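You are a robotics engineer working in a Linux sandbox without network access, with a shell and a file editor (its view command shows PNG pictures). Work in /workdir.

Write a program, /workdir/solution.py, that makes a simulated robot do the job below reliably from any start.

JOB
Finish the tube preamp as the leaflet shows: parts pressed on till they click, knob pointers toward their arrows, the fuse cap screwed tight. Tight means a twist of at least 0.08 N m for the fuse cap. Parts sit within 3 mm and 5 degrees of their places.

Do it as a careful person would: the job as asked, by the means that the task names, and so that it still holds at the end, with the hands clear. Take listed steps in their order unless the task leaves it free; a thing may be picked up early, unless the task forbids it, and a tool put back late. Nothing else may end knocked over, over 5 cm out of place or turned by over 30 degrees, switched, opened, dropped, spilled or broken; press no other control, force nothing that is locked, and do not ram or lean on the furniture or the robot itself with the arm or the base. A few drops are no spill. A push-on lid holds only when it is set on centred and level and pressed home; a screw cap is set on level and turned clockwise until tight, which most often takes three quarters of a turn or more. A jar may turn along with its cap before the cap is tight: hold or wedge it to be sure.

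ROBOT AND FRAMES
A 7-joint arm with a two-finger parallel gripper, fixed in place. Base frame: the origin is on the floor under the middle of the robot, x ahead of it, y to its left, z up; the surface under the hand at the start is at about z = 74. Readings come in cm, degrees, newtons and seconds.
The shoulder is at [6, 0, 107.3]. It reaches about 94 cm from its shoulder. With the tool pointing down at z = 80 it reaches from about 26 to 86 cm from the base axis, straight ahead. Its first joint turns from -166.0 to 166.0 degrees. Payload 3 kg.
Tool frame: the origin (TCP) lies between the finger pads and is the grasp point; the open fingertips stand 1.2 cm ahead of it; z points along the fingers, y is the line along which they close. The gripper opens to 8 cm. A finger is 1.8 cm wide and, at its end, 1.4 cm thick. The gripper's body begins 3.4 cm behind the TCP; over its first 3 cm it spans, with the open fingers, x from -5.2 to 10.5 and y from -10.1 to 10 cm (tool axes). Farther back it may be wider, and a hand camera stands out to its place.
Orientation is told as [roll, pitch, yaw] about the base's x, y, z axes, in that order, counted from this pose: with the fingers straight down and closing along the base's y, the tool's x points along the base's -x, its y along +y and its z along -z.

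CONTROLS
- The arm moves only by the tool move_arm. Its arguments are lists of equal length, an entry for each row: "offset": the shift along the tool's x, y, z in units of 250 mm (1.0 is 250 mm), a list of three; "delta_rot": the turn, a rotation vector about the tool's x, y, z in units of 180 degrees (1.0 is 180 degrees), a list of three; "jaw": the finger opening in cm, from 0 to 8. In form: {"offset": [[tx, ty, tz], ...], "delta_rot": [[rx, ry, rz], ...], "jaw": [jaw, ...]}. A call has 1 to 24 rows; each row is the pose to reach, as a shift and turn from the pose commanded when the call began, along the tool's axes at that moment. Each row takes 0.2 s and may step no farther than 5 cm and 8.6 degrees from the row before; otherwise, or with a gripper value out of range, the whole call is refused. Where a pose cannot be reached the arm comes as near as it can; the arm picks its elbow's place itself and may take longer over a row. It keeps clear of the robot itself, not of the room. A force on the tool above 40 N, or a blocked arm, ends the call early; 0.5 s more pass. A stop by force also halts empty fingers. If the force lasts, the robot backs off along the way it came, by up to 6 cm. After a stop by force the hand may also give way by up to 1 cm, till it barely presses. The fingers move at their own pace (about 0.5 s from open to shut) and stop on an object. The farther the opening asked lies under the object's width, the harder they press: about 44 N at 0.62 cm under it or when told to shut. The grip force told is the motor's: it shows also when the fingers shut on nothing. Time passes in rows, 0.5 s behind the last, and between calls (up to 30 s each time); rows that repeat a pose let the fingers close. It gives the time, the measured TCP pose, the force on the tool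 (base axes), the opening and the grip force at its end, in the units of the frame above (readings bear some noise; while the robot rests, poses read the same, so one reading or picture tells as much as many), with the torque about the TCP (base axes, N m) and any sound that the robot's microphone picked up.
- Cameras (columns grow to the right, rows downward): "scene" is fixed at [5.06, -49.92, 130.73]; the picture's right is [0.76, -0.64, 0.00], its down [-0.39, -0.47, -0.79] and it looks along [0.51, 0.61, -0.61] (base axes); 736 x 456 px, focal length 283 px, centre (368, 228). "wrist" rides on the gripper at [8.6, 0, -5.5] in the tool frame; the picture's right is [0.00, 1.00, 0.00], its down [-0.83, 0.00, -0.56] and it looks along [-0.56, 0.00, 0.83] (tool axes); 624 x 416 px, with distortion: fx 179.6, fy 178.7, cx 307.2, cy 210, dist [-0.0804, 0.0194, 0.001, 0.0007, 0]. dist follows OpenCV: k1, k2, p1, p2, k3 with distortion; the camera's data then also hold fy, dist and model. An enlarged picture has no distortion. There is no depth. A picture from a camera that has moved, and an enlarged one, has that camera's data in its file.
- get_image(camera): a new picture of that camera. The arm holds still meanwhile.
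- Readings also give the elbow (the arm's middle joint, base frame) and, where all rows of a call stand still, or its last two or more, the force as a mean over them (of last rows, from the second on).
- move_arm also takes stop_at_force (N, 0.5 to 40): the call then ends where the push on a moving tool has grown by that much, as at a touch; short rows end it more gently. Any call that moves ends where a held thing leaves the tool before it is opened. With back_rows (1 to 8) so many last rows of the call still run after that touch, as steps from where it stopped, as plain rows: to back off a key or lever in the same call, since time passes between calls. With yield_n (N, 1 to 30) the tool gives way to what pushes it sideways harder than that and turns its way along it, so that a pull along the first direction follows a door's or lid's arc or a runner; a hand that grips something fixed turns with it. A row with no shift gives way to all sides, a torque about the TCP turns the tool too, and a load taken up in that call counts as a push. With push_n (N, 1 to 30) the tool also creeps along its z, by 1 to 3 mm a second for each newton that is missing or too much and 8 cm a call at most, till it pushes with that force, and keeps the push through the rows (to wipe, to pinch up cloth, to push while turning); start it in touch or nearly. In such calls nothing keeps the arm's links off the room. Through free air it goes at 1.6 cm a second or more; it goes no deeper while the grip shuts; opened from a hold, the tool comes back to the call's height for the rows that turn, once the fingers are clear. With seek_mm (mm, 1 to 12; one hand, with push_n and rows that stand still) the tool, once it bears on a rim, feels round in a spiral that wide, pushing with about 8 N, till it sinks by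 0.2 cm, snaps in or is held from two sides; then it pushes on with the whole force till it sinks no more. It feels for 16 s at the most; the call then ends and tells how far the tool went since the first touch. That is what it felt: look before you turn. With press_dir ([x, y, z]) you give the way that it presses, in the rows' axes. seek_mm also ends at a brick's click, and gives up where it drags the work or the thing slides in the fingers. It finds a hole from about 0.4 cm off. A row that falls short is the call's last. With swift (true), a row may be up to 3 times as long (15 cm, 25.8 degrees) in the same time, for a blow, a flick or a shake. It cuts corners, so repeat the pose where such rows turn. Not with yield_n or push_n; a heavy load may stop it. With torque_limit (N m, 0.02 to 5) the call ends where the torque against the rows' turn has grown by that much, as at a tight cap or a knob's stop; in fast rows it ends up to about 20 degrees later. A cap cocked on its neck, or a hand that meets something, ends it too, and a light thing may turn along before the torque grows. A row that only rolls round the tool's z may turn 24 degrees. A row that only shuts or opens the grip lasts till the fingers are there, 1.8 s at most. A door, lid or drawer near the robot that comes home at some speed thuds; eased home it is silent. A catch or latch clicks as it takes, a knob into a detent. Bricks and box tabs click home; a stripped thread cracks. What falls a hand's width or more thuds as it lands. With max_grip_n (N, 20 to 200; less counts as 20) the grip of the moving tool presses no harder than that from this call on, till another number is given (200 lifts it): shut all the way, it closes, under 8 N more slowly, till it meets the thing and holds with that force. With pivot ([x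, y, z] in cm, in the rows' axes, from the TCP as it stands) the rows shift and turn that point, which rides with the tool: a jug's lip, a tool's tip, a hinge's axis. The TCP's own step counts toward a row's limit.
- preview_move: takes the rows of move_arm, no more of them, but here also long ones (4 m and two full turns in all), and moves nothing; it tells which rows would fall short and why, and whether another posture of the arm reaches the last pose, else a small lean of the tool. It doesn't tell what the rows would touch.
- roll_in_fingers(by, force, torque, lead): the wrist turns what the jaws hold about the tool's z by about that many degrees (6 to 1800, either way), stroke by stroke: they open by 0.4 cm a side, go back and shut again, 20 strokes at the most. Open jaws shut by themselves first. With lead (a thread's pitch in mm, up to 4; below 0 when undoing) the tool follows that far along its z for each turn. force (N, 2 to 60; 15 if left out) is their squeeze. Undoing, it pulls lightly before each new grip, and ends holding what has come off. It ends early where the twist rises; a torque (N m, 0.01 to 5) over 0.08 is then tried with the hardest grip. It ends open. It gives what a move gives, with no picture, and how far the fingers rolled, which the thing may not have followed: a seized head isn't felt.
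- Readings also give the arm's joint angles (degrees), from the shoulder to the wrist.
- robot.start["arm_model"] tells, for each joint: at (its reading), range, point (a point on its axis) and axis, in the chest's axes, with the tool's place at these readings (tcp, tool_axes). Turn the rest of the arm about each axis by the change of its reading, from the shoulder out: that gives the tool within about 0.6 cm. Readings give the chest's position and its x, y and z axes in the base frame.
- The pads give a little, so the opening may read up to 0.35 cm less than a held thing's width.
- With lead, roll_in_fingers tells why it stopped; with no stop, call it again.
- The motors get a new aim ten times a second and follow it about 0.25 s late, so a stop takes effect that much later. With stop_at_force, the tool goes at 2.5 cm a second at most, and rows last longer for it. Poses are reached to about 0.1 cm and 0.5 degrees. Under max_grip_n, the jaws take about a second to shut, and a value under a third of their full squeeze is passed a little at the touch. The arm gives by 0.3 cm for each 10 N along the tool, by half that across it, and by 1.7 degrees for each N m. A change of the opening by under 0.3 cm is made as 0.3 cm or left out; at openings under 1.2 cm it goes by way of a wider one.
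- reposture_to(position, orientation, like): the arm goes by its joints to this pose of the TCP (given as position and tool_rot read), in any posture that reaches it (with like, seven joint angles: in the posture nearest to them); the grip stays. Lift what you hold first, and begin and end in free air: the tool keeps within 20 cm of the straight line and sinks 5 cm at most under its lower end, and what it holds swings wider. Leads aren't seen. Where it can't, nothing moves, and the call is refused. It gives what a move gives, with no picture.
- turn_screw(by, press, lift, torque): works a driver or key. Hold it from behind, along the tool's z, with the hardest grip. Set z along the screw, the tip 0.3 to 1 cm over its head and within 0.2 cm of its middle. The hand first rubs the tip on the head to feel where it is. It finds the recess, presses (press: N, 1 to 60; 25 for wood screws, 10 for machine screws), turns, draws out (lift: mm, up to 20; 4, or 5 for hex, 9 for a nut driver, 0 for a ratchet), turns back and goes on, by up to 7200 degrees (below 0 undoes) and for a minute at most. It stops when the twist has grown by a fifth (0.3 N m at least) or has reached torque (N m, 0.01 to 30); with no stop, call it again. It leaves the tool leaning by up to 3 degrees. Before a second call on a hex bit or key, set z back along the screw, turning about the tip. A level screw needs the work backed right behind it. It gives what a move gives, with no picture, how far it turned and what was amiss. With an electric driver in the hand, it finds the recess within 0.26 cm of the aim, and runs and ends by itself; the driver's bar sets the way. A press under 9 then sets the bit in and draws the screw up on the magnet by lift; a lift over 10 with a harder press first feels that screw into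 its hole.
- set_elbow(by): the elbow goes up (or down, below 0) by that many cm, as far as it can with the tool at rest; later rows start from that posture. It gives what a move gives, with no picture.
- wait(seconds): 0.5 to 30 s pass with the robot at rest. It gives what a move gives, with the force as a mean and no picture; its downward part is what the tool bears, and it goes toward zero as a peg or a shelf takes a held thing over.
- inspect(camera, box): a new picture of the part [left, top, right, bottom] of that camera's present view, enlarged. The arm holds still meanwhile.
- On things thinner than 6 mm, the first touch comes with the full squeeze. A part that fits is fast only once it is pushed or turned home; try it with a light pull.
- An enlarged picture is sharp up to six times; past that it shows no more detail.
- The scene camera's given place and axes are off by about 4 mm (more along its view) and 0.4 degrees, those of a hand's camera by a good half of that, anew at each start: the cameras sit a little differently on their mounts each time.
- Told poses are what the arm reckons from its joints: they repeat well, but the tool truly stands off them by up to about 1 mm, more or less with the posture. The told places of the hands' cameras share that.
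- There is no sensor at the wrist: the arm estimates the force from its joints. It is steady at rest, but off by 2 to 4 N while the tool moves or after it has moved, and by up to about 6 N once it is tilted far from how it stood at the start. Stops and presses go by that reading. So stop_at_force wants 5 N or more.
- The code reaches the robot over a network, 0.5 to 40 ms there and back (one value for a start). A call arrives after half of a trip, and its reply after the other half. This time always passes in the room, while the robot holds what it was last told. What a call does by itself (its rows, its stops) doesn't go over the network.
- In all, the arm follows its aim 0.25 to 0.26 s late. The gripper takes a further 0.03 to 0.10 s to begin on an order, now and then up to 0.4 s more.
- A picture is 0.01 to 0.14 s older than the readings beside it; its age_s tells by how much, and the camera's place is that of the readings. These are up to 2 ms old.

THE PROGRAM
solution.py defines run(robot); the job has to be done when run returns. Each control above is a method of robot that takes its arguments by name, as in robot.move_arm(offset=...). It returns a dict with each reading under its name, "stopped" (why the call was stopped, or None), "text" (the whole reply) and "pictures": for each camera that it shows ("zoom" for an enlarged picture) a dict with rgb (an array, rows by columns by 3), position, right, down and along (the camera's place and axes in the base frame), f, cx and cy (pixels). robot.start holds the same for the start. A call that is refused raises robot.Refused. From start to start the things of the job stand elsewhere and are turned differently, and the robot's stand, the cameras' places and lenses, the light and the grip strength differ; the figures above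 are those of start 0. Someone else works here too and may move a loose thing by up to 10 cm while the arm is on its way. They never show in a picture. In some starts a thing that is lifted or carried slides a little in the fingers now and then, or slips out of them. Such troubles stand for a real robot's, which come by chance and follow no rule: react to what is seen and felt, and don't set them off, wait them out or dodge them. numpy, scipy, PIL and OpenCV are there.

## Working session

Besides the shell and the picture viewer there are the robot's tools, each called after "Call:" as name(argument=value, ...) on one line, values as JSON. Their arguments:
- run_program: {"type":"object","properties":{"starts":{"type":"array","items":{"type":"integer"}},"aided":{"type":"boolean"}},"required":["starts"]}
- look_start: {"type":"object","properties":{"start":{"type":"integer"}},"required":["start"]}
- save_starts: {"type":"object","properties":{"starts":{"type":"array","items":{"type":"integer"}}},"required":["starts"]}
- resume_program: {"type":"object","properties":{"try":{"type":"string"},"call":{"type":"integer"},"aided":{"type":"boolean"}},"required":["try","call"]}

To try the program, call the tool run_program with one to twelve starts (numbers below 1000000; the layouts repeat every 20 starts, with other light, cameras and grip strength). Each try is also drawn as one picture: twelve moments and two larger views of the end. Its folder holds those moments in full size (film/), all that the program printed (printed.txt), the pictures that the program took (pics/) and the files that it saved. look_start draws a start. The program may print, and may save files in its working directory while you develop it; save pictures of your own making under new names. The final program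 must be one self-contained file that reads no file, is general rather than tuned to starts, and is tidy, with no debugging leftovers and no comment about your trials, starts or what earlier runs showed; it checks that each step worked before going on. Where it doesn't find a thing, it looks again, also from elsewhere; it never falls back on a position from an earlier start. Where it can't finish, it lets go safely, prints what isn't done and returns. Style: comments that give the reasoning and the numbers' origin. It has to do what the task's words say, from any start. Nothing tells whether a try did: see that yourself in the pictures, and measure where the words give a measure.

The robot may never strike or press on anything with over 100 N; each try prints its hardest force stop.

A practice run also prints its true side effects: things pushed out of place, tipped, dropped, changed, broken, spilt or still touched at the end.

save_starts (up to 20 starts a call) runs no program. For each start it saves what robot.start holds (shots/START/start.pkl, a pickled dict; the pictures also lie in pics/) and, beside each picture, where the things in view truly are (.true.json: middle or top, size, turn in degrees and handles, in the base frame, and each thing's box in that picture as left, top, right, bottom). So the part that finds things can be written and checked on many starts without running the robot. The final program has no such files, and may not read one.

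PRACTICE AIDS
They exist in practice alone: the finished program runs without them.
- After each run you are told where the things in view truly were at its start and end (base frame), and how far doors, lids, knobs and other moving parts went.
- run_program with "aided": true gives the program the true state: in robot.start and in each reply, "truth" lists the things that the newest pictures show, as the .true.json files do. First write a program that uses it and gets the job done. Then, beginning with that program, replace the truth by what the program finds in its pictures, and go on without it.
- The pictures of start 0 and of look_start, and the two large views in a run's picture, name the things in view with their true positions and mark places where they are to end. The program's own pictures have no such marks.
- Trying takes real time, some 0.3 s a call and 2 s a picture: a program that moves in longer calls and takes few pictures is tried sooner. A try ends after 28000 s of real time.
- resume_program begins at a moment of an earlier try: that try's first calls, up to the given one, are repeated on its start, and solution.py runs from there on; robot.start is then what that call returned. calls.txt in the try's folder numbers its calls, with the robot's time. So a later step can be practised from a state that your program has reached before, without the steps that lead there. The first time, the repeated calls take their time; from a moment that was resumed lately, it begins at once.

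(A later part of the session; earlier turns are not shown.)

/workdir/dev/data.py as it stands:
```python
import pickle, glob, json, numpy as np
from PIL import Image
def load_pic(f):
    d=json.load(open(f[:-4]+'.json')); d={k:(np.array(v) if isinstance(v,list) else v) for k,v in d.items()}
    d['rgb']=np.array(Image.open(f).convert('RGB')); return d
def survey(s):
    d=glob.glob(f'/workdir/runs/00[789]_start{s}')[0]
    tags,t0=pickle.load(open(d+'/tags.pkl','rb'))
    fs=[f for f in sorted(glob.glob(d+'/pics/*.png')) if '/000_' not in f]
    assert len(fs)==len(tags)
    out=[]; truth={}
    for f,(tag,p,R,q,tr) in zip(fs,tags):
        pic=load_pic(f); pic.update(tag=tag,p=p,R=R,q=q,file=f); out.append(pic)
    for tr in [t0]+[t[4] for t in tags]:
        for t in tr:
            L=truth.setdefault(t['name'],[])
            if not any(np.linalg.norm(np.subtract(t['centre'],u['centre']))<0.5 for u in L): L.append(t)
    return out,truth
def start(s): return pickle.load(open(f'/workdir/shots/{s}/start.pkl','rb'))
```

```bash
cd /workdir; cat src/70_looking.py src/80_job.py
```

```text
# ---------------------------------------------------------------------------------------------
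# Getting about and looking
# ---------------------------------------------------------------------------------------------

class GiveUp(Exception):
    """The job cannot be finished."""


FLAT = np.array([1, 1, 1e-3, 1e-3, 1e-3, 3])  # the spread of a thing that only slides and turns
SURE = 0.4  # close views of a part fit it to 0.45 or more, and clutter to less than this

# Where to look first for the parts that stand in the trays: the foot, in the tray's frame.
STOCK = [(FITTINGS_TRAY, TRANSFORMER, (7.5, 3.2, 0.8)), (FITTINGS_TRAY, LARGE_TUBE, (7.5, -3.4, 0.8)),
         (FITTINGS_TRAY, GAIN_KNOB, (0, 3.2, 0.5)), (FITTINGS_TRAY, LEVEL_KNOB, (-7, 3.2, 0.5)),
         (FITTINGS_TRAY, FUSE_CAP, (-1, -3.4, 0.5)), (FITTINGS_TRAY, FUSE, (-8.5, -3.4, 0.5)),
         *[(TUBE_TRAY, SHIELD, (x, -3.2, 0.5)) for x in (-7.5, -0.5, 6.5)]]


class Scout:
    """Moves the hand about the bench and keeps the world in step with what the camera sees."""

    def __init__(self, robot):
        self.arm, self.world = Arm(robot), World()
        self.planner = Planner(self.arm, self.world)

    def check_hold(self):
        """Notices a part that has slipped out: the fingers have closed past its width."""
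        arm, world = self.arm, self.world
        if world.held and arm.width < world.grip.width - min(0.6, world.grip.width / 2):
            part, world.held = world.held, None
            part.frame, part.lost = arm.tool @ world.in_hand, True
            raise Trouble(f"the {part.kind.name} slipped out of the fingers")

    def travel(self, goal, joints=None):
        arm = self.arm
        if joints is None:
            joints = arm.model.solve(goal[None])[0][0]
        route = self.planner.route(goal, joints)
        if route is None:
            raise Trouble("there is no clear way for the hand")
        top, across, last = route
        if arm.misses(top, 0.3, 2):
            arm.move(top, 2.5)
            self.check_hold()
        arm.follow(across)
        self.check_hold()
        if arm.misses(across[-1], 1, 3):
            # The arm has run into a joint's limit. A change of posture may sink by 5 and
            # swing wide, so it is made well above everything.
            height = max(TABLE + 30 - across[-1, 2, 3], 0)
            arm.move(shifted(arm.tool, Z * max(TABLE + 30 - arm.tool[2, 3], 0)), 2.5)
            arm.reposture(shifted(across[-1], Z * height), last)
        arm.move(goal, 2.5)
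        self.check_hold()
        if arm.misses(goal, 1, 3):
            raise Trouble("the hand did not get where it was sent")

    def look(self, point, radius):
        """A view in which a held part counts as hiding what is behind it."""
        world, view = self.world, self.arm.look(point, radius)
        if world.held:
            view.hand += [solid.at(self.arm.tool @ world.in_hand) for solid in world.held.kind.solids]
        return view

    def views_of(self, points, distance, count, targets, without=None, avoid=()):
        """Pictures of the targets (point, radius) from each of `count` sides of the points."""
        views = []
        for tool, joints in self.planner.viewpoints(points, distance, count, without, avoid):
            self.travel(tool, joints)
            views += [self.look(*target) for target in targets]
        if not views:
            raise Trouble("the camera cannot be brought to look there")
        return views

    def close_views(self, point, radius, count=2, without=None, avoid=()):
        points = point + grid((-1.5, 1.5), (-1.5, 1.5), [0.8])
        return self.views_of(points, 17, count, [(point, radius)], without, avoid)

    def scan(self, centre, span, count=3, avoid=()):
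        """Pictures that cover the bench within `span` of a point, at 0.07 cm a pixel or finer."""
        centre = np.r_[centre[:2], TABLE + 1]
        tiles = int(np.ceil(span / 15))
        ticks = (np.arange(tiles) - (tiles - 1) / 2) * 2 * span / tiles * 0.85
        targets = [(centre + offset, span / tiles * 1.1) for offset in grid(ticks, ticks, [0])]
        rim = centre + 0.8 * span * spin(Z, np.arange(0, 360, 30)) @ X
        return self.views_of(rim, 20 + 0.6 * span, count, targets, avoid=avoid)

    def find_bench(self):
        """From the scene camera; failing that, from a sweep of the wrist camera as well."""
        arm = self.arm
        views = [View(arm.robot.start["pictures"]["scene"], np.zeros(6))]
        for turn in (0, 35, -70, None):
            frame, likeness = match_fixture(BENCH, views, pose(place=(40, 0, TABLE)), 70, 2,
                                            range(0, 360, 5))
            if likeness > 0.42:
                self.world.place(BENCH, frame)
                # Till it is measured, the leaflet is kept clear of as if it stood well forward.
                self.world.place(LEAFLET, frame @ pose(place=(15, 0, 0)))
                return
            if turn is None:
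                raise GiveUp("the bench is not in sight")
            arm.move(pose(spin(Z, turn)) @ arm.tool, 3)
            views.append(self.look(point_of(arm.tool @ arm.lens, 30 * Z), 99))

    def place_fixture(self, fixture, views, guess, span, step, yaws):
        """Matches and fits a fixture within `span` of a guess, with more pictures if need be."""
        for attempt in range(3):
            frame, likeness = match_fixture(fixture, views, guess, span + 4 * attempt, step, yaws)
            if likeness > 0.25:
                return self.world.place(fixture, fit(fixture, frame, views, FLAT, WIDE_REACHES)[0])
            views = views + self.scan(guess[:3, 3], 25, 1, [view.eye for view in views])
        raise GiveUp(f"the {fixture.name} is not in sight")

    def follow_fixtures(self, views):
        """Takes a new place for the chassis or a tray where the views fit that clearly better."""
        for fixture in (CHASSIS, TUBE_TRAY, FITTINGS_TRAY):
            old = self.world.fixtures[fixture]
            if plan_view(views, carry(old, grid((-8, 0, 8), (-5, 5), [fixture.level])))[1].mean() > 0.6:
                new, likeness = match_fixture(fixture, views, old, 13, 0.6, range(-45, 46, 3))
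                new, share = fit(fixture, new, views, FLAT, WIDE_REACHES)
                if likeness > 0.3 and share > 1.3 * fit(fixture, old, views, FLAT / 20, [0.07])[1]:
                    self.world.place(fixture, new)

    def measure_light(self, views):
        """The light's tint, from the bare wood in front of the leaflet and beside the mat."""
        wood = np.vstack([grid(np.arange(3, 15), np.arange(-40, 40, 2), [0.2]),
                          grid(np.arange(-30, 0, 2), [-22, -20, -18, 34, 36, 38], [0.2])])
        wood, solids = carry(self.world.fixtures[BENCH], wood), self.world.solids()
        tones = [view.sample(view.project(wood))[view.shows(wood, solids)] for view in views]
        self.arm.light[:] = np.median(np.vstack(tones), 0) / WOOD

    def measure_chassis(self):
        """Fits the chassis from four sides, which also tells how the camera sits on its mount."""
        world = self.world
        for _ in range(3):
            frame = world.fixtures[CHASSIS]
            views = self.views_of(carry(frame, grid((-10, 10), (-6, 6), [DECK + 2])), 21, 4,
                                  [(point_of(frame, DECK * Z), 12)])
            self.place_fixture(CHASSIS, views, frame, 13, 0.7, range(0, 360, 5))
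            mount = self.arm.mount.copy()
            frame, share = fit(CHASSIS, world.fixtures[CHASSIS], views, FLAT,
                               (0.3, 0.3, 0.2, 0.2, 0.1, 0.1, 0.05, 0.03), world.on_deck(),
                               calibrate=True)
            if share > 0.45:
                return world.place(CHASSIS, frame)
            self.arm.mount[:] = mount
        raise GiveUp("the chassis cannot be made out")

    def chassis_in_place(self, socket):
        """Checks the chassis's pose by one picture of a socket."""
        world, old = self.world, self.world.fixtures[CHASSIS]
        view = self.look(world.seat(socket, 1)[:3, 3], 8)
        new, share = fit(CHASSIS, old, [view], FLAT / 3, (0.3, *FINE_REACHES), world.on_deck())
        # In place, over 0.6 of its marks meet an edge, and one view puts it within 0.1.
        return share > 0.45 and length(point_of(new - old, (*socket, 0))) < 0.2

    def take_stock(self, tray, views):
        """Fits a tray and the parts that belong in it; any that is not there counts as lost."""
        world = self.world
        self.place_fixture(tray, views, world.fixtures[tray], 13, 0.5, range(-30, 31, 3))
        parts = [Part(kind, world.fixtures[tray] @ pose(place=foot))
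                 for holder, kind, foot in STOCK if holder is tray]
        world.parts += parts
        for part in parts:
            part.frame, sure = fit_standing(part.kind, part.frame, views, world.solids(part))
            part.lost = sure < 0.3

    def survey(self):
        world = self.world
        self.find_bench()
        bench, views = world.fixtures[BENCH], []
        for y in (-22, 22):
            views += self.views_of(carry(bench, grid((-20, 15), (y - 18, y + 18), [1])), 40, 1,
                                   [(point_of(bench, (-3, y + aside, 1)), 24) for aside in (-10, 10)])
        self.place_fixture(BENCH, views, bench, 4, 0.7, range(-6, 7))
        for fixture, place, span, step, yaws in (
                (CHASSIS, (0, 0, 0), 25, 0.7, range(0, 360, 5)),
                (TUBE_TRAY, (0, 25, 0), 15, 0.5, range(-30, 31, 3)),
                (FITTINGS_TRAY, (0, -25, 0), 15, 0.5, range(-30, 31, 3)),
                (LEAFLET, (19, 0, 0), 6, 0.3, range(-10, 11))):
            self.place_fixture(fixture, views, world.fixtures[BENCH] @ pose(place=place),
                               span, step, yaws)
        self.measure_light(views)
        self.measure_chassis()
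        fittings = self.scan(world.fixtures[FITTINGS_TRAY][:3, 3], 14, 2)
        self.take_stock(FITTINGS_TRAY, fittings)
        # The small tubes have rolled out of their rack, as far as 21 from the tray's middle.
        tubes = self.scan(world.fixtures[TUBE_TRAY][:3, 3], 25)
        self.take_stock(TUBE_TRAY, tubes)
        world.place(BENCH, fit(BENCH, world.fixtures[BENCH], views + fittings + tubes, FLAT,
                               WIDE_REACHES, world.solids()[1:])[0])
        world.parts += [Part(SMALL_TUBE, world.fixtures[TUBE_TRAY], lost=True) for _ in range(3)]
        self.pick_out(SMALL_TUBE, tubes, world.fixtures[TUBE_TRAY][:3, 3], 26)

    def examine(self, part, point):
        """Looks closely for a part near a point, and notes its pose if it is there."""
        kind, solids = part.kind, self.world.solids(part)
        radius = kind.height / 2 + 2.4
        views = self.close_views(point, radius, 2, part)
        frame, sure = pin_down(kind, views, point, 2.5, solids)
        if SURE - 0.12 < sure < SURE + 0.1:  # a third side settles a doubt
            point = point_of(frame, kind.middle)
            views += self.close_views(point, radius, 1, part, [view.eye for view in views])
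            frame, sure = pin_down(kind, views, point, 2.5, solids)
        if sure > SURE:
            frame = at_rest(kind, frame, solids)
            if kind.pointer and frame[2, 2] > 0.99:
                frame = fit_standing(kind, frame, views, solids)[0]
            part.frame, part.lost = frame, False
        return sure > SURE

    def pick_out(self, kind, views, centre, span):
        """Spots the lost parts of a kind in wide views, and examines the likeliest spots."""
        tried = []
        for frame, sure in spot_parts(kind, views, centre, span, self.world.solids(), 80, 1.5):
            lost = [part for part in self.world.loose(kind) if part.lost]
            middle = point_of(frame, kind.middle)
            if not lost or sure < 0.15 or len(tried) == 7:
                break
            if (all(length(middle - other) > 1.8 for other in tried)
                    and fits_in(kind, frame, self.world.solids())):
                tried.append(middle)
                self.examine(lost[0], middle)

    def find(self, part):
        """Finds a lost part: where it was, else ever wider round there, else on the whole bench."""
        world, kind = self.world, part.kind
        last = part.middle
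        last[2] = min(last[2], floor_under(last[None, :2], world.solids())[0] + kind.height / 2 + 0.8)
        if self.examine(part, last):
            return
        areas = carry(world.fixtures[BENCH], grid((-22, 8), (-40, 0, 40), [0]))
        for centre, span in [(last, 14), (last, 25), *[(area, 26) for area in areas]]:
            views = self.scan(centre, span)
            self.follow_fixtures(views)
            self.pick_out(kind, views, centre, span)
            if not part.lost:
                return
        raise GiveUp(f"a {kind.name} is nowhere in sight")
# ---------------------------------------------------------------------------------------------
# The job
# ---------------------------------------------------------------------------------------------

STEPS = [(TRANSFORMER, INPUT), (LARGE_TUBE, V4),
         *[(kind, socket) for kind in (SMALL_TUBE, SHIELD) for socket in (V1, V2, V3)],
         (FUSE, HOLDER), (FUSE_CAP, HOLDER), (GAIN_KNOB, GAIN), (LEVEL_KNOB, LEVEL)]

GRIP_FORCE = 45  # holds against the hardest press, and does no harm to glass
LIGHT_PUSH = 9  # clear of the force reading's wander, and too little to force anything
TIGHT = 0.12  # N m: half as much again as is asked of the cap
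GIVE = np.array([0.015, 0.015, 0.03])  # how far the arm gives for each N, by the manual
POINTER_ERROR = 2.5  # half of what is allowed; a pointer is read to within 1 degree
SEEN = 0.3  # a single view fits a part that is there to 0.45 or more, and bare ground to 0.2


class Builder(Scout):
    """Takes the parts, and sets them down or installs them."""

    def refit(self, part):
        """A part's pose by one picture from where the hand is, and whether it is as expected."""
        kind, solids = part.kind, self.world.solids(part)
        views = [self.look(part.middle, kind.height / 2 + 2)]
        if part.upright:
            frame, sure = fit_standing(kind, part.frame, views, solids)
        else:
            frame, sure = fit_part(kind, part.frame, views, solids, spread=LOOSE / 3)
        return frame, (sure > SEEN and length(point_of(frame, kind.middle) - part.middle) < 0.5
                       and length(turn_between(part.frame, frame)) < 12)

    def grasp(self, part, grip):
        arm, world, kind = self.arm, self.world, part.kind
        arm.jaw = grip.opening
        taking, out, in_hand = grip.taking, way_out(grip.taking), np.linalg.inv(grip.pose)
        self.travel(shifted(taking, HOVER * out))
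        frame, as_expected = self.refit(part)  # it may have been moved since it was last seen
        if not as_expected and not part.confirmed:
            before, part.lost = part.middle, True
            self.find(part)
            part.confirmed = length(part.middle - before) < 0.3
            raise Trouble(f"the {kind.name} was not as it had been seen")
        if as_expected and part.upright:
            taking = shifted(taking, (frame - part.frame)[:3, 3])
            in_hand, part.frame = in_hand @ pose(spin(Z, turn_between(part.frame, frame)[2])), frame
        part.confirmed = False
        there = arm.feel_to(shifted(taking, 1.5 * out)) and arm.feel_to(taking)
        if there:
            arm.set_jaw(0, max_grip_n=GRIP_FORCE)
        # The pads give by up to 0.35; a crooked part reads wider.
        if not there or not -0.4 < arm.width - grip.width < 0.6:
            part.lost = True
            self.let_go(grip.opening)
            raise Trouble(f"the fingers did not get hold of the {kind.name}")
        # The fingers centre the part along y, but not across that.
        missed = (taking[:3, 3] - arm.tool[:3, 3]) @ arm.tool[:3, :3]
        world.held, world.grip, world.in_hand = part, grip, shifted(in_hand, missed * (1, 0, 1))

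    def take(self, part, grip):
        self.grasp(part, grip)
        self.seen_in_hand = self.measure_in_hand()
        self.rise()
        self.check_hold()

    def rise(self):
        """Draws the hand up, at first slowly."""
        arm = self.arm
        for way, step in ((2.5, 0.5), (HOVER - 2.5, 1.5)):
            if not arm.move(shifted(arm.tool, way * way_out(arm.tool)), step):
                return

    def let_go(self, opening):
        self.arm.set_jaw(opening)
        self.world.held = None
        self.rise()

    def measure_in_hand(self):
        """The held part's pose in the tool frame, as a picture shows it.

        Between flat pads it can only slide along them and swivel about their normal.
        """
        arm, world = self.arm, self.world
        kind, frame = world.held.kind, arm.tool @ world.in_hand
        view = arm.look(point_of(frame, kind.middle), kind.height / 2 + 1.5)
        frame, sure = fit(kind, frame, [view], (0.3, 0.05, 0.3, 0.3, 5, 0.3), (0.3, *FINE_REACHES),
                          about=arm.tool)
        return np.linalg.inv(arm.tool) @ frame

    def follow_slide(self):
        self.measure_in_hand()
        return False

    def holding_at(self, frame):
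        """The tool's pose that has the held part at a pose."""
        return frame @ np.linalg.inv(self.world.in_hand)

    def bring_over(self, socket, height):
        """Carries the held part to that height over a socket, or else over a free place on the
        mat, till neither has shifted on the way; returns the pose that it is to be lowered to."""
        trusted = socket is None
        for _ in range(6):
            goal = self.planner.goal_of_held(socket)
            self.travel(self.holding_at(shifted(goal, height * Z)))
            if not trusted and not self.chassis_in_place(socket):
                self.measure_chassis()
                trusted = True
            elif not self.follow_slide():
                return goal
        raise Trouble(f"the {self.world.held.kind.name} could not be lined up")

    def set_down(self):
        arm, world, part = self.arm, self.world, self.world.held
        goal = self.bring_over(None, 3)
        arm.feel_to(self.holding_at(shifted(goal, 0.5 * Z)))
        # Rows this short end the move within a few newtons of the touch.
        arm.move(self.holding_at(shifted(goal, -0.8 * Z)), 0.12, stop_at_force=7)
        self.check_hold()
        part.frame = shifted(goal, (arm.tool @ world.in_hand - goal)[:3, 3] * (1, 1, 0))
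        self.let_go(world.grip.opening + 0.6)
        part.lost = not part.upright  # it may roll

    def install(self, socket):
        arm, world, part, kind = self.arm, self.world, self.world.held, self.world.held.kind
        # Its foot first meets the socket, or what stands in it already.
        entry = max([kind.rim] + [other.kind.home + other.kind.height for other in world.parts
                                  if other.socket == socket]) - kind.home
        goal = self.bring_over(socket, max(entry + 1.5, 6))
        arm.feel_to(self.holding_at(shifted(goal, (entry + 0.6) * Z)))
        arm.settle(self.holding_at(shifted(goal, (entry + 0.5) * Z)))
        self.check_hold()
        since = len(arm.sounds)
        home = self.lower_in(goal) and (kind in (FUSE, FUSE_CAP) or self.press_home(since))
        # Loaded, the arm would jump when the fingers open.
        arm.move(shifted(arm.tool, GIVE * arm.force))
        if not home:
            arm.move(shifted(arm.tool, (entry + 2) * Z), 0.5)
            self.check_hold()
            raise Trouble(f"the {kind.name} did not go home")
        tight = kind is not FUSE_CAP or self.screw_tight()
        part.frame = goal
        self.let_go(world.grip.opening)
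        if not tight:
            part.lost = True
            raise Trouble("the fuse cap did not come tight")
        self.check_seated(part, socket)

    def push(self, rows, force, relief=0.0, **options):
        """Presses straight down, however the tool leans, with its aim shifted by `relief`."""
        arm = self.arm
        arm.follow(np.tile(shifted(arm.tool, relief), (rows, 1, 1)), push_n=force,
                   press_dir=(-arm.tool[2, :3]).tolist(), **options)
        self.check_hold()

    def lower_in(self, goal):
        """Lowers the held part into its socket, feeling for the hole where it bears on the rim;
        returns whether it has come to rest more than half way in."""
        def height():
            return (self.arm.tool @ self.world.in_hand - goal)[2, 3]

        kind, searches = self.world.held.kind, 0
        while searches < 3:
            before = height()
            self.push(int(np.clip(before / 0.35 + 3, 4, 20)), LIGHT_PUSH)  # it creeps 0.35 a row
            if before - height() < 0.3:
                if height() < (kind.rim - kind.home) / 2:
                    return True
                self.push(3, LIGHT_PUSH, seek_mm=4)
                searches += 1
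            if height() < -1.5:  # there is no socket under it
                break
        return False

    def press_home(self, since):
        """Presses ever harder till the part clicks."""
        arm = self.arm
        for force in (16, 20, 24, 27, 30):
            if not arm.heard("snap", since):
                # Under load the arm strays sideways, which would jam the part.
                self.push(8, force, GIVE * arm.force * (1, 1, 0))
        # The push ends at 30 N; each 0.1 farther adds about 3 N, short of the stop at 40.
        for _ in range(2):
            if not arm.heard("snap", since):
                arm.move(shifted(arm.tool, -0.1 * Z))
                arm.stay(3)
        return arm.heard("snap", since)

    def screw_tight(self):
        """Turns the cap, which takes about three turns, till the wrist feels the twist asked."""
        arm = self.arm
        for _ in range(4):
            arm.note(arm.robot.roll_in_fingers(by=700, force=20, torque=TIGHT, lead=1.2))
            if arm.stopped and "twist" in arm.stopped:
                return True
        return False

    def check_seated(self, part, socket):
        """Makes sure by sight that a part has stayed in its socket."""
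        seat = part.frame
        frame, as_expected = self.refit(part)
        if not as_expected:
            part.lost = True
            self.find(part)
            frame = part.frame
            if not part.upright or length((frame - seat)[:3, 3] * (1, 1, 0.5)) > 0.4:
                raise Trouble(f"the {part.kind.name} did not stay in its socket")
        part.frame, part.socket = pose(frame[:3, :3], seat[:3, 3]), socket

    def pointer_error(self, knob):
        return wrap(yaw_of(knob.frame) - yaw_of(self.world.fixtures[CHASSIS]))

    def aim_pointer(self, knob):
        """Turns an installed knob, which may have twisted in the fingers, toward its arrow."""
        arm, world = self.arm, self.world
        move = self.planner.own_move(knob, knob.socket, 0, world.solids(knob))
        if move is None or move.socket is None:
            raise Trouble(f"no grip can be had on the {knob.kind.name}")
        self.grasp(knob, move.grip)
        turn = spin(Z, -self.pointer_error(knob))
        arm.feel_to(pose(turn @ arm.tool[:3, :3], arm.tool[:3, 3]))
        knob.frame = move.goal
        self.let_go(move.grip.opening)
        self.check_seated(knob, move.socket)

    def advance(self, parts, socket):
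        """Makes one move toward a socket, or toward standing up, with the handiest of the parts."""
        world = self.world
        for part in parts:
            if part.lost:
                self.find(part)

        def handiness(part):
            return part.upright, clearance(world.solids(part)[1:], part.middle[None] + Z, 9)

        moves = (self.planner.next_move(part, socket)
                 for part in sorted(parts, key=handiness, reverse=True))
        move = next(filter(None, moves), None)
        if move is None:
            raise Trouble(f"no grip can be had on the {parts[0].kind.name}")
        self.take(move.part, move.grip)
        return self.install(socket) if move.socket else self.set_down()

    def attempt(self, action, *arguments):
        """Does something that may go wrong; what a mishap leaves in the hand is set down."""
        for _ in range(4):
            try:
                return action(*arguments)
            except Trouble as trouble:
                print(f"Trying again: {trouble}.")
            if not self.world.held:
                return None
            action, arguments = self.set_down, ()
        raise GiveUp(f"the {self.world.held.kind.name} cannot be set down")

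    def installed(self, kind, socket):
        return next((part for part in self.world.parts
                     if part.kind is kind and part.socket == socket), None)

    def done(self, kind, socket):
        part = self.installed(kind, socket)
        return part and not (kind.pointer and abs(self.pointer_error(part)) > POINTER_ERROR)

    def work(self):
        world = self.world
        self.survey()
        # The tubes that lie about are stood up first, while nothing tall is on the chassis.
        for _ in range(20):
            lying = [part for part in world.loose(SMALL_TUBE) if part.lost or not part.upright]
            if lying:
                self.attempt(self.advance, lying, None)
        for kind, socket in STEPS:
            for _ in range(15):
                if not self.installed(kind, socket):
                    self.attempt(self.advance, world.loose(kind), socket)
                elif not self.done(kind, socket):
                    self.attempt(self.aim_pointer, self.installed(kind, socket))
            if not self.done(kind, socket):
                raise GiveUp(f"the {kind.name} cannot be installed")

    def withdraw(self):
        """Raises the hand clear. What it still holds is first lowered till it bears, and left."""
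        arm = self.arm
        if self.world.held:
            arm.feel_to(shifted(arm.tool, (TABLE - arm.tool[2, 3]) * Z))
            self.let_go(self.world.grip.opening)
        arm.move(shifted(arm.tool, max(TABLE + 24 - arm.tool[2, 3], 0) * Z), 2.5)


def run(robot):
    builder = Builder(robot)
    try:
        builder.work()
    except (GiveUp, Trouble, robot.Refused) as reason:
        print(f"Stopping: {reason}.")
    builder.withdraw()
    missing = [kind.name for kind, socket in STEPS if not builder.done(kind, socket)]
    print("Not installed: " + ", ".join(missing) if missing else "The preamp is finished.")
```

```bash
cd /workdir; cat dev/trace.py; cat dev/exp_knob.py; cat dev/test_plan.py; cat dev/lib.py; ls runs | tail -20
```

```text
# ---- development tracing (never part of the final file)
import pickle as _pk, time as _time, traceback as _tb
np.set_printoptions(precision=2, suppress=True, linewidth=200)
_LOG = []; _T = {'truth': [], 'n': 0, 'pics': 0, 't': 0, 'b': None}
_out = open('trace.txt', 'w')
def say(*a): print(*a, file=_out, flush=True)
_NAMES = {'transformer': 'plug-in transformer', 'shield': 'tube shield'}
def true_of(kind, frame):
    m = point_of(frame, kind.middle); c = [t for t in _T['truth'] if t['name'] == _NAMES.get(kind.name, kind.name)]
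    if not c: return 'no truth'
    t = min(c, key=lambda t: length(np.array(t['centre']) - m)); d = np.array(t['centre']) - m
    return 'true-est %s tilt %s/%.0f' % (d, t['tilt'], np.degrees(np.arccos(np.clip(frame[2, 2], -1, 1)))) + (' yaw %s/%.1f' % (t['yaw'], yaw_of(frame)) if kind.pointer else '')
class Spy:
    def __init__(s, r): s.r = r; s.start = r.start; s.Refused = r.Refused
    def __getattr__(s, name):
        def call(**kw):
            r = getattr(s.r, name)(**kw); _T['n'] += 1; _T['t'] = r.get('time_s', _T['t']); _T['last'] = r
            if name == 'inspect': _T['pics'] += 1; _T['truth'] = r.get('truth', [])
            elif r['stopped'] or r.get('heard') or name != 'move_arm' or 'push_n' in kw:
                b = _T['b']; h = (b.arm.tool @ b.world.in_hand)[2, 3] + r['position'][2] - b.arm.tool[2, 3] if b.world.held else 0
                say('     .', _T['n'], name if name != 'move_arm' else '', {k: v for k, v in kw.items() if k not in ('offset', 'delta_rot', 'jaw', 'press_dir', 'position', 'orientation', 'like')}, r['position'], 'foot %.2f' % h, 'F', r.get('mean force', r['force']), 'w', r['gripper_width'], (r['stopped'] or '')[:90], r.get('heard', ''), (r.get('fingers rolled'), r.get('ft_torque')) if name == 'roll_in_fingers' else '')
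            return r
        return call
def wrap_method(cls, name, before=None, after=None):
    f = getattr(cls, name)
    def g(self, *a, **k):
        if before: before(self, *a, **k)
        r = f(self, *a, **k)
        if after: after(self, r, *a, **k)
        return r
    setattr(cls, name, g)
def wrap_function(name, after):
    f = globals()[name]
    def g(*a, **k):
        r = f(*a, **k); after(r, *a, **k); return r
    globals()[name] = g
def stamp(): return '[c%d p%d t%.0f]' % (_T['n'], _T['pics'], _T['t'])
def _take(s, part, grip): say(stamp(), 'TAKE', part.kind.name, part.middle, 'ends' if grip.width > 4 else 'lean %.0f' % grip.lean, 'tilt %.0f short %.2f open %.2f room %.2f' % (tilt_of(grip.taking), length(grip.pose[:2, 3]), grip.opening, grip.room))
wrap_method(Builder, 'take', _take)
wrap_method(Builder, 'set_down', lambda s: say(stamp(), ' SET DOWN'))
wrap_method(Builder, 'install', lambda s, so: say(stamp(), ' INSTALL', so))
wrap_method(Planner, 'best_move', None, lambda s, m, part, grips, *a: say('    goal', 'upright' if m.goal[2, 2] > .9 else 'lying', m.goal[:3, 3], 'room %.2f' % m.room) if m and s.world.held else None)
wrap_method(Builder, 'refit', None, lambda s, r, p: say('    refit', p.kind.name, r[1], 'shift', point_of(r[0], p.kind.middle) - p.middle, 'turn %.1f' % length(turn_between(p.frame, r[0])), true_of(p.kind, r[0])))
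def _inhand(s, r):
    w = s.world; k = w.held.kind; T = s.arm.tool
    say('    in hand: width', s.arm.width, 'mid shift', point_of(r, k.middle) - point_of(w.in_hand, k.middle), 'foot', (r - w.in_hand)[:3, 3], 'turn', Rotation.from_matrix(r[:3, :3] @ w.in_hand[:3, :3].T).as_rotvec(degrees=True), '|', true_of(k, T @ w.in_hand))
    _LOG.append(dict(what='hand', pic=_T['pics'], kind=k.name, tool=T, in_hand=w.in_hand, width=s.arm.width, truth=_T['truth']))
wrap_method(Builder, 'measure_in_hand', None, _inhand)
wrap_method(Scout, 'chassis_in_place', None, lambda s, r, so: say('    chassis NOT in place') if not r else None)
wrap_method(Scout, 'examine', None, lambda s, r, part, point: say(stamp(), '  examine', part.kind.name, point, r, true_of(part.kind, part.frame) if r else ''))
wrap_method(Arm, 'follow', None, lambda s, r, tools, **k: say('     ! follow short', s.stopped, s.joints, 'miss', tools[-1, :3, 3] - s.tool[:3, 3], turn_between(s.tool, tools[-1])) if not k and s.misses(tools[-1], .5, 2) else None)
wrap_method(Scout, 'scan', lambda s, c, span, *a: say(stamp(), '  scan', c, span))
wrap_method(Arm, 'look', None, lambda s, r, *a: _LOG.append(dict(what='pic', pic=_T['pics'], tool=s.tool, width=s.width, truth=_T['truth'], parts=[(p.kind.name, p.frame, p.lost, p.socket, p is _T['b'].world.held) for p in _T['b'].world.parts])))
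wrap_function('pin_down', lambda r, *a: say('    pin_down %.2f' % r[1]))
wrap_function('fit_standing', lambda r, k, f, v, so: say('    standing', k.name, 'sure %.2f' % r[1], 'shift', (r[0] - f)[:2, 3]))
_init = Scout.__init__
def _new_init(s, robot): _T['b'] = s; _init(s, robot)
Scout.__init__ = _new_init
wrap_method(Trouble, '__init__', lambda s, *a: say(stamp(), 'TROUBLE', *a))
_run = run
def run(robot):
    t = _time.process_time()
    try: _run(Spy(robot))
    except Exception: say('\n'.join(l for l in _tb.format_exc().split('\n') if '^^' not in l and '~~' not in l)[-900:]); print(_tb.format_exc()[-150:])
    b = _T['b']; say(stamp(), 'END cpu %.0f' % (_time.process_time() - t))
    _pk.dump(dict(log=_LOG, mount=b.arm.mount, light=b.arm.light, fixtures={k.name: v for k, v in b.world.fixtures.items()}), open('log.pkl', 'wb'))
def _work(self):
    arm, world = self.arm, self.world
    self.survey()
    for kind, socket in STEPS[-2:]:
        for _ in range(4):
            if not self.done(kind, socket): self.attempt(world.loose(kind), socket)
    # can a clicked knob be turned?
    part = [p for p in world.parts if p.kind is LEVEL_KNOB][0]
    for by in (6, -20):
        T = part.frame @ world.grip.pose
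        arm.jaw = 4; self.travel(shifted(T, 7 * Z)); arm.feel_to(T); arm.set_jaw(0)
        for k in range(int(abs(by) / 2)):
            arm.move(arm.tool @ pose(spin(Z, 2 * np.sign(by))), torque_limit=0.3)
            say('turn', k, yaw_of(arm.tool), _T['last'].get('ft_torque'), arm.stopped, arm.sounds[-1])
        self.let_go(4); self.refit(part)
    # pull it off
    arm.feel_to(T); arm.set_jaw(0)
    for k in range(10):
        arm.move(shifted(arm.tool, .1 * Z)); arm.stay(2); say('pull', k, arm.tool[2, 3], arm.force, arm.sounds[-2:])
        if 'pop' in ''.join(arm.sounds[-2:]): break
    self.let_go(4); self.refit(part)
Builder.work = _work
exec(open('/workdir/dev/lib.py').read())
import multiprocessing as mp
GT=pickle.load(open('/workdir/dev/gt2.pkl','rb'))
class R: pass
def setup(s):
    S=survey2(s,('none',)); w=S['world']; r=R(); r.start=data.start(s%20); arm=Arm(r)
    w.fixtures[BENCH]=w.fixtures[TUBE_TRAY]@pose(place=(0,-25,0)); w.parts+=[Part(SMALL_TUBE,at_rest(SMALL_TUBE,F,w.solids())) for F in GT[s]]
    T=w.fixtures[FITTINGS_TRAY]
    for K,at in ((TRANSFORMER,(7.5,3.2,.8)),(LARGE_TUBE,(7.5,-3.4,.8)),(GAIN_KNOB,(0,3.2,.5)),(LEVEL_KNOB,(-7,3.2,.5)),(FUSE_CAP,(-1,-3.4,.5)),(FUSE,(-8.5,-3.4,.5))):
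        w.parts.append(Part(K,T@pose(spin(Z,-90),at)))
    return w,Planner(arm,w)
SOCK={TRANSFORMER:[INPUT],LARGE_TUBE:[V4],SMALL_TUBE:[V1,V2,V3],SHIELD:[V1,V2,V3],FUSE:[HOLDER],FUSE_CAP:[HOLDER],GAIN_KNOB:[GAIN],LEVEL_KNOB:[LEVEL]}
def desc(m):
    g=m.grip; what='seat' if m.socket else 'stand' if m.goal[2,2]>.99 else 'lay'
    return '%s%s%s%s'%('' if m.part.kind is SMALL_TUBE else m.part.kind.name[:2]+':',what,'E' if g.width>4 else '%.0f'%g.lean if g.lean<45 else '','(%.2f/%.2f)'%(g.room,m.room) if min(g.room,m.room)<.05 else '') if not(what=='seat' and g.lean<1 and min(g.room,m.room)>.05) else '.'
def apply(w,m):
    m.part.frame=m.goal if m.socket else at_rest(m.part.kind,m.goal,w.solids(m.part)); m.part.socket=m.socket
def job(s):
    w,P=setup(s); out=[]; t=time.time()
    for n in range(16):
        L=[p for p in w.loose(SMALL_TUBE) if not p.upright]
        if not L: break
        L.sort(key=lambda p:-clearance(w.solids(p)[1:],p.middle[None,None]+Z,9)[0])
        for p in L:
            m=P.next_move(p,None)
            if m: break
        if m is None: out.append('STUCK'); break
        out.append(desc(m)); apply(w,m)
    for K,socks in SOCK.items():
        for so in socks:
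            for n in range(4):
                L=w.loose(K); m=P.next_move(L[0],so)
                if m is None: out.append('STUCK '+K.name); L[0].socket=so; break
                out.append(desc(m)); apply(w,m)
                if m.socket: break
    return s,out,time.time()-t
if __name__=='__main__':
  cv2.setNumThreads(1)
  with mp.Pool(2) as pl:
    for s,o,t in pl.imap(job,[int(a) for a in sys.argv[1:]] or list(RUNS2)): print(s,'%.0fs'%t,' '.join(o),flush=True)
import glob, sys, pickle, time
sys.path.insert(0,'/workdir/dev')
for _f in sorted(glob.glob('/workdir/src/*.py')): exec(compile(open(_f).read(),_f,'exec'))
import data
np.set_printoptions(precision=2,suppress=True,linewidth=160)
def draw(view, c, gain=0.7, scale=1, im=None, colour=(255,0,0)):
    if im is None: im = cv2.resize((255 * np.clip(view.tone,0,1) ** (2*gain)).astype('uint8'), None, fx=scale, fy=scale, interpolation=cv2.INTER_CUBIC)
    for (u, v), row in zip(view.project(c[:, :3]), c):
        if abs(u)+abs(v)<5000: cv2.circle(im, (int(16 * ((u + .5) * scale - .5)), int(16 * ((v + .5) * scale - .5))), 14, colour if row[6] != 2 else (0, 255, 255), -1, cv2.LINE_AA, 4)
    return im
def montage(ims, cols, name='/tmp/a.png'):
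    h = max(i.shape[0] for i in ims); w = max(i.shape[1] for i in ims)
    M = np.zeros((h * ((len(ims) + cols - 1) // cols), w * cols, 3), 'uint8')
    for k, i in enumerate(ims): M[k // cols * h:k // cols * h + i.shape[0], k % cols * w:k % cols * w + i.shape[1]] = i
    cv2.imwrite(name, M[..., ::-1])
def show(t): return (255*np.clip(t,0,1)**1.4).astype('uint8')
MOUNTS=pickle.load(open('/workdir/dev/mounts.pkl','rb'))
def mount_of(s):
    m=np.array(MOUNTS[s][3:9]); m[2]-=.047; return m
FIX=pickle.load(open('/workdir/dev/fixtures.pkl','rb'))
TUBES=pickle.load(open('/workdir/dev/tubes.pkl','rb'))
def fixture_solids(s): return [o.at(FIX[s][fx.name]) for fx in (BENCH,CHASSIS,TUBE_TRAY,FITTINGS_TRAY,LEAFLET) for o in fx.solids]
def light_of(s,V,solids):
    P=carry(FIX[s]['bench'],grid(np.arange(-38,15,2),np.arange(-45,44,2),[0.01]))
    L=carry(np.linalg.inv(FIX[s]['bench']),P); P=P[~((L[:,0]<3)&(L[:,1]>-16)&(L[:,1]<32))]
    return np.median(np.vstack([v.sample(v.project(P[v.shows(P+Z*.2,solids)])) for v in V]),0)/WOOD
RUNS2={int(f.split('start')[1].split('/')[0]):f[:-11] for f in sorted(glob.glob('/workdir/runs/0[12]*/survey.pkl'))}
def survey2(s, tags=None):
    d=RUNS2[s]; S=pickle.load(open(d+'/survey.pkl','rb'))
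    fs=[f for f in sorted(glob.glob(d+'/pics/*.png')) if '/000_' not in f]; assert len(fs)==len(S['saved'])
    S['views']={}
    for f,(tag,tool,width,point) in zip(fs,S['saved']):
        if tags and not tag.startswith(tags): continue
        v=View(data.load_pic(f),S['mount'],[o.at(tool) for o in fingers(width)+HAND[:1]],S['light']); v.point=point; v.file=f
        S['views'].setdefault(tag,[]).append(v)
    w=S['world']=World()
    for fx in (BENCH,CHASSIS,TUBE_TRAY,FITTINGS_TRAY,LEAFLET): w.fixtures[fx]=S['fixtures'][fx.name]
    for x in (-7.5, -.5, 6.5): w.parts.append(Part(SHIELD, w.fixtures[TUBE_TRAY] @ pose(place=(x, -3.2, .5))))
    return S
023_start27
024_start23
024_start25
024_start30
024_start35
024_start36
024_start38
025_start29
026_start20
026_start21
026_start22
026_start24
026_start26
026_start28
026_start29
026_start31
026_start32
026_start33
026_start34
026_start37
```

```bash
cd /workdir; cut -c1-220 runs/026_start29/trace.txt | grep -v "standing\|pin_down" | head -120
```

```text
[c30 p8 t35]   scan [ 63.43 -16.88  74.  ] 14
[c38 p10 t42]   scan [63.91 32.84 74.  ] 25
[c78 p24 t83]   examine small tube [54.72 39.49 75.9 ] True true-est [-0.04 -0.01  0.1 ] tilt 90/91
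[c87 p26 t93]   examine small tube [73.93 38.94 76.03] True true-est [-0.12  0.03  0.01] tilt 101/100
[c97 p28 t106]   examine small tube [86.67 33.11 75.84] False 
[c107 p30 t119]   examine small tube [89.74 33.1  75.74] False 
[c122 p33 t138]   examine small tube [83.21 32.59 76.39] False 
[c131 p35 t148]   examine small tube [59.09 45.96 75.85] True true-est [-0.09  0.01  0.04] tilt 90/90
[c131 p35 t148] TAKE small tube [58.19 46.79 75.06] ends tilt 11 short 0.83 open 7.27 room 0.35
    refit small tube True shift [ 0.01 -0.06  0.03] turn 0.5 true-est [-0.1   0.07  0.01] tilt 90/90
    in hand: width 5.22 mid shift [ 0.05 -0.08 -0.09] foot [ 0.07 -0.08 -0.07] turn [ 0.47  0.24 -0.37] | true-est [-0.05  0.    0.04] tilt 90/90
[c142 p37 t163]  SET DOWN
    goal lying [36.51 33.08 75.05] room 0.35
    in hand: width 5.22 mid shift [ 0.04 -0.08 -0.02] foot [ 0.06 -0.08 -0.01] turn [ 0.26  0.25 -0.42] | true-est [-0.02 -0.04  0.08] tilt 91/90
     . 148  {'stop_at_force': 7} [39.05, 34.03, 75.9] foot 75.05 F [2.7, -0.1, 2.1] w 5.22 stopped in row 7: the force on the tool changed by as much as was asked; the commanded pos  
[c160 p40 t181]   examine small tube [39.06 33.99 75.05] True true-est [-0.01  0.03 -0.06] tilt 90/90
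[c160 p40 t181] TAKE small tube [39.11 33.97 75.06] lean 65 tilt 25 short 0.82 open 3.67 room 0.28
    refit small tube True shift [ 0.04  0.1  -0.01] turn 1.0 true-est [-0.05 -0.08 -0.04] tilt 90/91
    in hand: width 1.96 mid shift [-0.06 -0.01  0.11] foot [-0.08 -0.01  0.05] turn [ 0.06 -1.45  0.12] | true-est [ 0.   -0.01 -0.05] tilt 90/90
[c171 p42 t197]  SET DOWN
    goal upright [39.   33.99 74.  ] room 0.14
    in hand: width 1.96 mid shift [-0.23 -0.06  0.12] foot [-0.21 -0.06  0.14] turn [0.06 0.63 0.11] | true-est [-0.02 -0.02  0.05] tilt 0/0
     . 177  {'stop_at_force': 7} [38.28, 34.22, 77.5] foot 74.00 F [1.2, 1.7, 2.5] w 1.96 stopped in row 7: the force on the tool changed by as much as was asked; the commanded pos  
[c180 p43 t211] TAKE small tube [73.92 39.07 75.89] ends tilt 2 short 0.90 open 7.07 room 0.33
    refit small tube True shift [-0.02 -0.04  0.06] turn 0.6 true-est [-0.09  0.07 -0.04] tilt 101/100
    in hand: width 5.22 mid shift [ 0.04 -0.03 -0.07] foot [ 0.04 -0.03 -0.07] turn [-0.07  0.11  0.05] | true-est [-0.01  0.03  0.11] tilt 100/90
[c191 p45 t228]  SET DOWN
    goal lying [31.51 20.58 75.05] room 0.35
    in hand: width 5.22 mid shift [-0.01  0.03  0.08] foot [0.   0.03 0.08] turn [ 0.01  0.01 -0.14] | true-est [0.02 0.02 0.06] tilt 100/90
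     . 197  {'stop_at_force': 7} [34.01, 21.33, 76.13] foot 75.26 F [2.3, 0.4, 2.1] w 5.22 stopped in row 5: the force on the tool changed by as much as was asked; the commanded pos  
[c209 p48 t251]   examine small tube [33.98 21.43 75.05] True true-est [-0.03 -0.04  0.02] tilt 90/91
[c209 p48 t251] TAKE small tube [34.03 21.44 75.08] lean 65 tilt 26 short 0.82 open 3.70 room 0.30
    refit small tube True shift [ 0.04  0.03 -0.07] turn 1.1 true-est [-0.07 -0.06  0.09] tilt 90/91
    in hand: width 1.96 mid shift [ 0.23 -0.06 -0.08] foot [ 0.25 -0.07 -0.04] turn [0.11 1.01 0.16] | true-est [-0.04  0.08 -0.07] tilt 90/91
[c221 p50 t268]  SET DOWN
    goal upright [31.5  16.49 74.  ] room 0.35
    in hand: width 1.96 mid shift [-0.01 -0.03  0.15] foot [ 0.14 -0.03  0.43] turn [-0.03  6.79 -0.04] | true-est [ 0.04  0.   -0.06] tilt 1/0
     . 228  {'stop_at_force': 7} [31.93, 17.24, 78.01] foot 74.06 F [0.1, 2.3, 3.1] w 1.96 stopped in row 7: the force on the tool changed by as much as was asked; the commanded pos  
[c231 p51 t284] TAKE small tube [54.74 39.51 75.8 ] ends tilt 1 short 0.90 open 7.05 room 0.29
    refit small tube True shift [ 0.01 -0.    0.02] turn 0.2 true-est [-0.05 -0.01  0.09] tilt 90/91
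    in hand: width 5.22 mid shift [-0.21  0.08  0.04] foot [-0.21  0.08  0.03] turn [-0.02 -0.87  0.07] | true-est [-0.06  0.08  0.1 ] tilt 90/90
[c242 p53 t299]  SET DOWN
    goal lying [28.85 26.49 75.05] room 0.35
     . 243  {} [42.66, 35.41, 83.68] foot 82.78 F [1.4, -1.0, 0.3] w 0.0 stopped in row 4: the held thing left the tool; the commanded pose is now the measured one  
     ! follow short stopped in row 4: the held thing left the tool; the commanded pose is now the measured one [ 12.   21.4  30.4 133.2 -24.3  32.2 -39.5] miss [-11.16  -8.84   0.05] [ 0.24 -2.64 11.39]
[c243 p53 t300] TROUBLE the small tube slipped out of the fingers
[c252 p55 t308]   examine small tube [42.68 35.28 77.45] False 
[c252 p55 t308]   scan [42.68 35.28 77.45] 14
[c267 p58 t330]   scan [42.68 35.28 77.45] 25
[c299 p70 t352]   scan [ 42.01 -32.01  74.  ] 26
[c339 p84 t404]   examine small tube [ 53.55 -22.94  75.52] False 
[c349 p86 t413]   examine small tube [ 51.55 -21.05  76.16] False 
[c357 p88 t421]   examine small tube [ 54.6  -10.    76.23] False 
[c366 p90 t430]   examine small tube [ 51.53 -23.4   77.12] False 
[c375 p92 t438]   examine small tube [ 51.58 -18.96  76.04] False 
[c384 p94 t446]   examine small tube [ 52.01 -14.41  76.06] False 
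[c393 p96 t455]   examine small tube [ 52.09 -11.63  76.09] False 
[c393 p96 t455]   scan [42.    7.99 74.  ] 26
[c433 p110 t496]   examine small tube [39.94 32.88 76.86] False 
[c433 p110 t496]   scan [42.   47.99 74.  ] 26
[c476 p125 t538]   examine small tube [34.08 65.14 74.95] True true-est [-0.04  0.04  0.04] tilt 90/90
[c476 p125 t538] TAKE small tube [34.24 65.26 75.06] lean 66 tilt 25 short 0.80 open 3.56 room 0.28
    refit small tube True shift [-0.01 -0.03 -0.04] turn 0.8 true-est [-0.04  0.07  0.08] tilt 90/91
    in hand: width 1.96 mid shift [ 0.23 -0.02  0.05] foot [ 0.31 -0.02  0.21] turn [ 0.01  4.04 -0.  ] | true-est [-0.03  0.03 -0.06] tilt 90/90
[c487 p127 t553]  SET DOWN
    goal upright [31.5  -3.51 74.  ] room 0.35
    in hand: width 1.96 mid shift [ 0.04 -0.02  0.07] foot [ 0.17 -0.02  0.31] turn [0.1  5.95 0.15] | true-est [ 0.01  0.03 -0.06] tilt 0/0
     . 495  {'stop_at_force': 7} [32.07, -4.01, 78.01] foot 74.04 F [4.3, 2.2, 1.1] w 1.96 stopped in row 7: the force on the tool changed by as much as was asked; the commanded pos  
[c498 p128 t572] TAKE transformer [ 71.09 -14.03  78.  ] lean 0 tilt 0 short 0.00 open 5.82 room 0.35
    refit transformer True shift [-0.04  0.02  0.01] turn 0.0 true-est [ 0.05  0.11 -0.11] tilt 0/0
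    in hand: width 3.37 mid shift [ 0.01 -0.01  0.02] foot [-0.13  0.01  0.01] turn [-0.27 -2.47 -0.01] | true-est [ 0.03  0.02 -0.01] tilt 0/0
[c510 p130 t586]  INSTALL (-7, 5.3)
    goal upright [52.2  14.7  79.06] room 0.35
     . 512  {} [63.79, 2.69, 93.67] foot 88.37 F [3.0, 1.1, 1.2] w 0.0 stopped in row 20: the held thing left the tool; the commanded pose is now the measured on  
     ! follow short stopped in row 20: the held thing left the tool; the commanded pose is now the measured one [ -6.4  15.2   9.1 119.9  -1.7  45.4 -54.8] miss [-11.55  12.02  -0.31] [  -0.44    1.45 -130.6 ]
[c512 p130 t592] TROUBLE the transformer slipped out of the fingers
[c526 p133 t603]   examine transformer [63.8   2.76 82.8 ] True true-est [ 0.01 -0.02 -0.03] tilt 90/89
[c526 p133 t603] TAKE transformer [61.99  5.42 80.53] ends tilt 16 short 0.44 open 8.00 room 0.35
    refit transformer True shift [-0.02  0.02 -0.06] turn 0.8 true-est [ 0.03 -0.04  0.03] tilt 90/90
    in hand: width 6.25 mid shift [-0.06 -0.03  0.06] foot [-0.06 -0.03  0.08] turn [ 0.26 -0.18  0.02] | true-est [ 0.01  0.06 -0.03] tilt 90/91
[c538 p135 t624]  SET DOWN
    goal lying [28.49 25.39 75.71] room 0.35
    in hand: width 6.25 mid shift [-0.08 -0.05  0.1 ] foot [-0.09 -0.05  0.11] turn [ 0.29 -0.17  0.14] | true-est [-0.01 -0.04  0.01] tilt 89/90
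     . 545  {'stop_at_force': 7} [31.51, 26.57, 76.15] foot 75.77 F [1.5, -0.5, 2.0] w 6.25 stopped in row 6: the force on the tool changed by as much as was asked; the commanded pos  
932, in run
    builder.withdraw()
  File "solution.py", line 1921, in withdraw
    arm.feel_to(shifted(arm.tool, (TABLE - arm.tool[2, 3]) * Z))
  File "solution.py", line 1016, in feel_to
    if self.move(goal, 0.5, stop_at_force=FORCE_STEP):
  File "solution.py", line 994, in move
    return self.follow(straight_line(self.tool, goal, step), **options)
  File "solution.py", line 1964, in g
    r = f(self, *a, **k)
  File "solution.py", line 988, in follow
    self.note(self.robot.move_arm(**self.rows(np.vstack([lead_in, rows[1:]])), **options))
  File "solution.py", line 1953, in call
    r = getattr(s.r, name)(**kw); _T['n'] += 1; _T['t'] = r.get('time_s', _T['t']); _T['last'] = r
Refused: 8.6 is not a number from 0 to 8

[c545 p136 t634] END cpu 87
```

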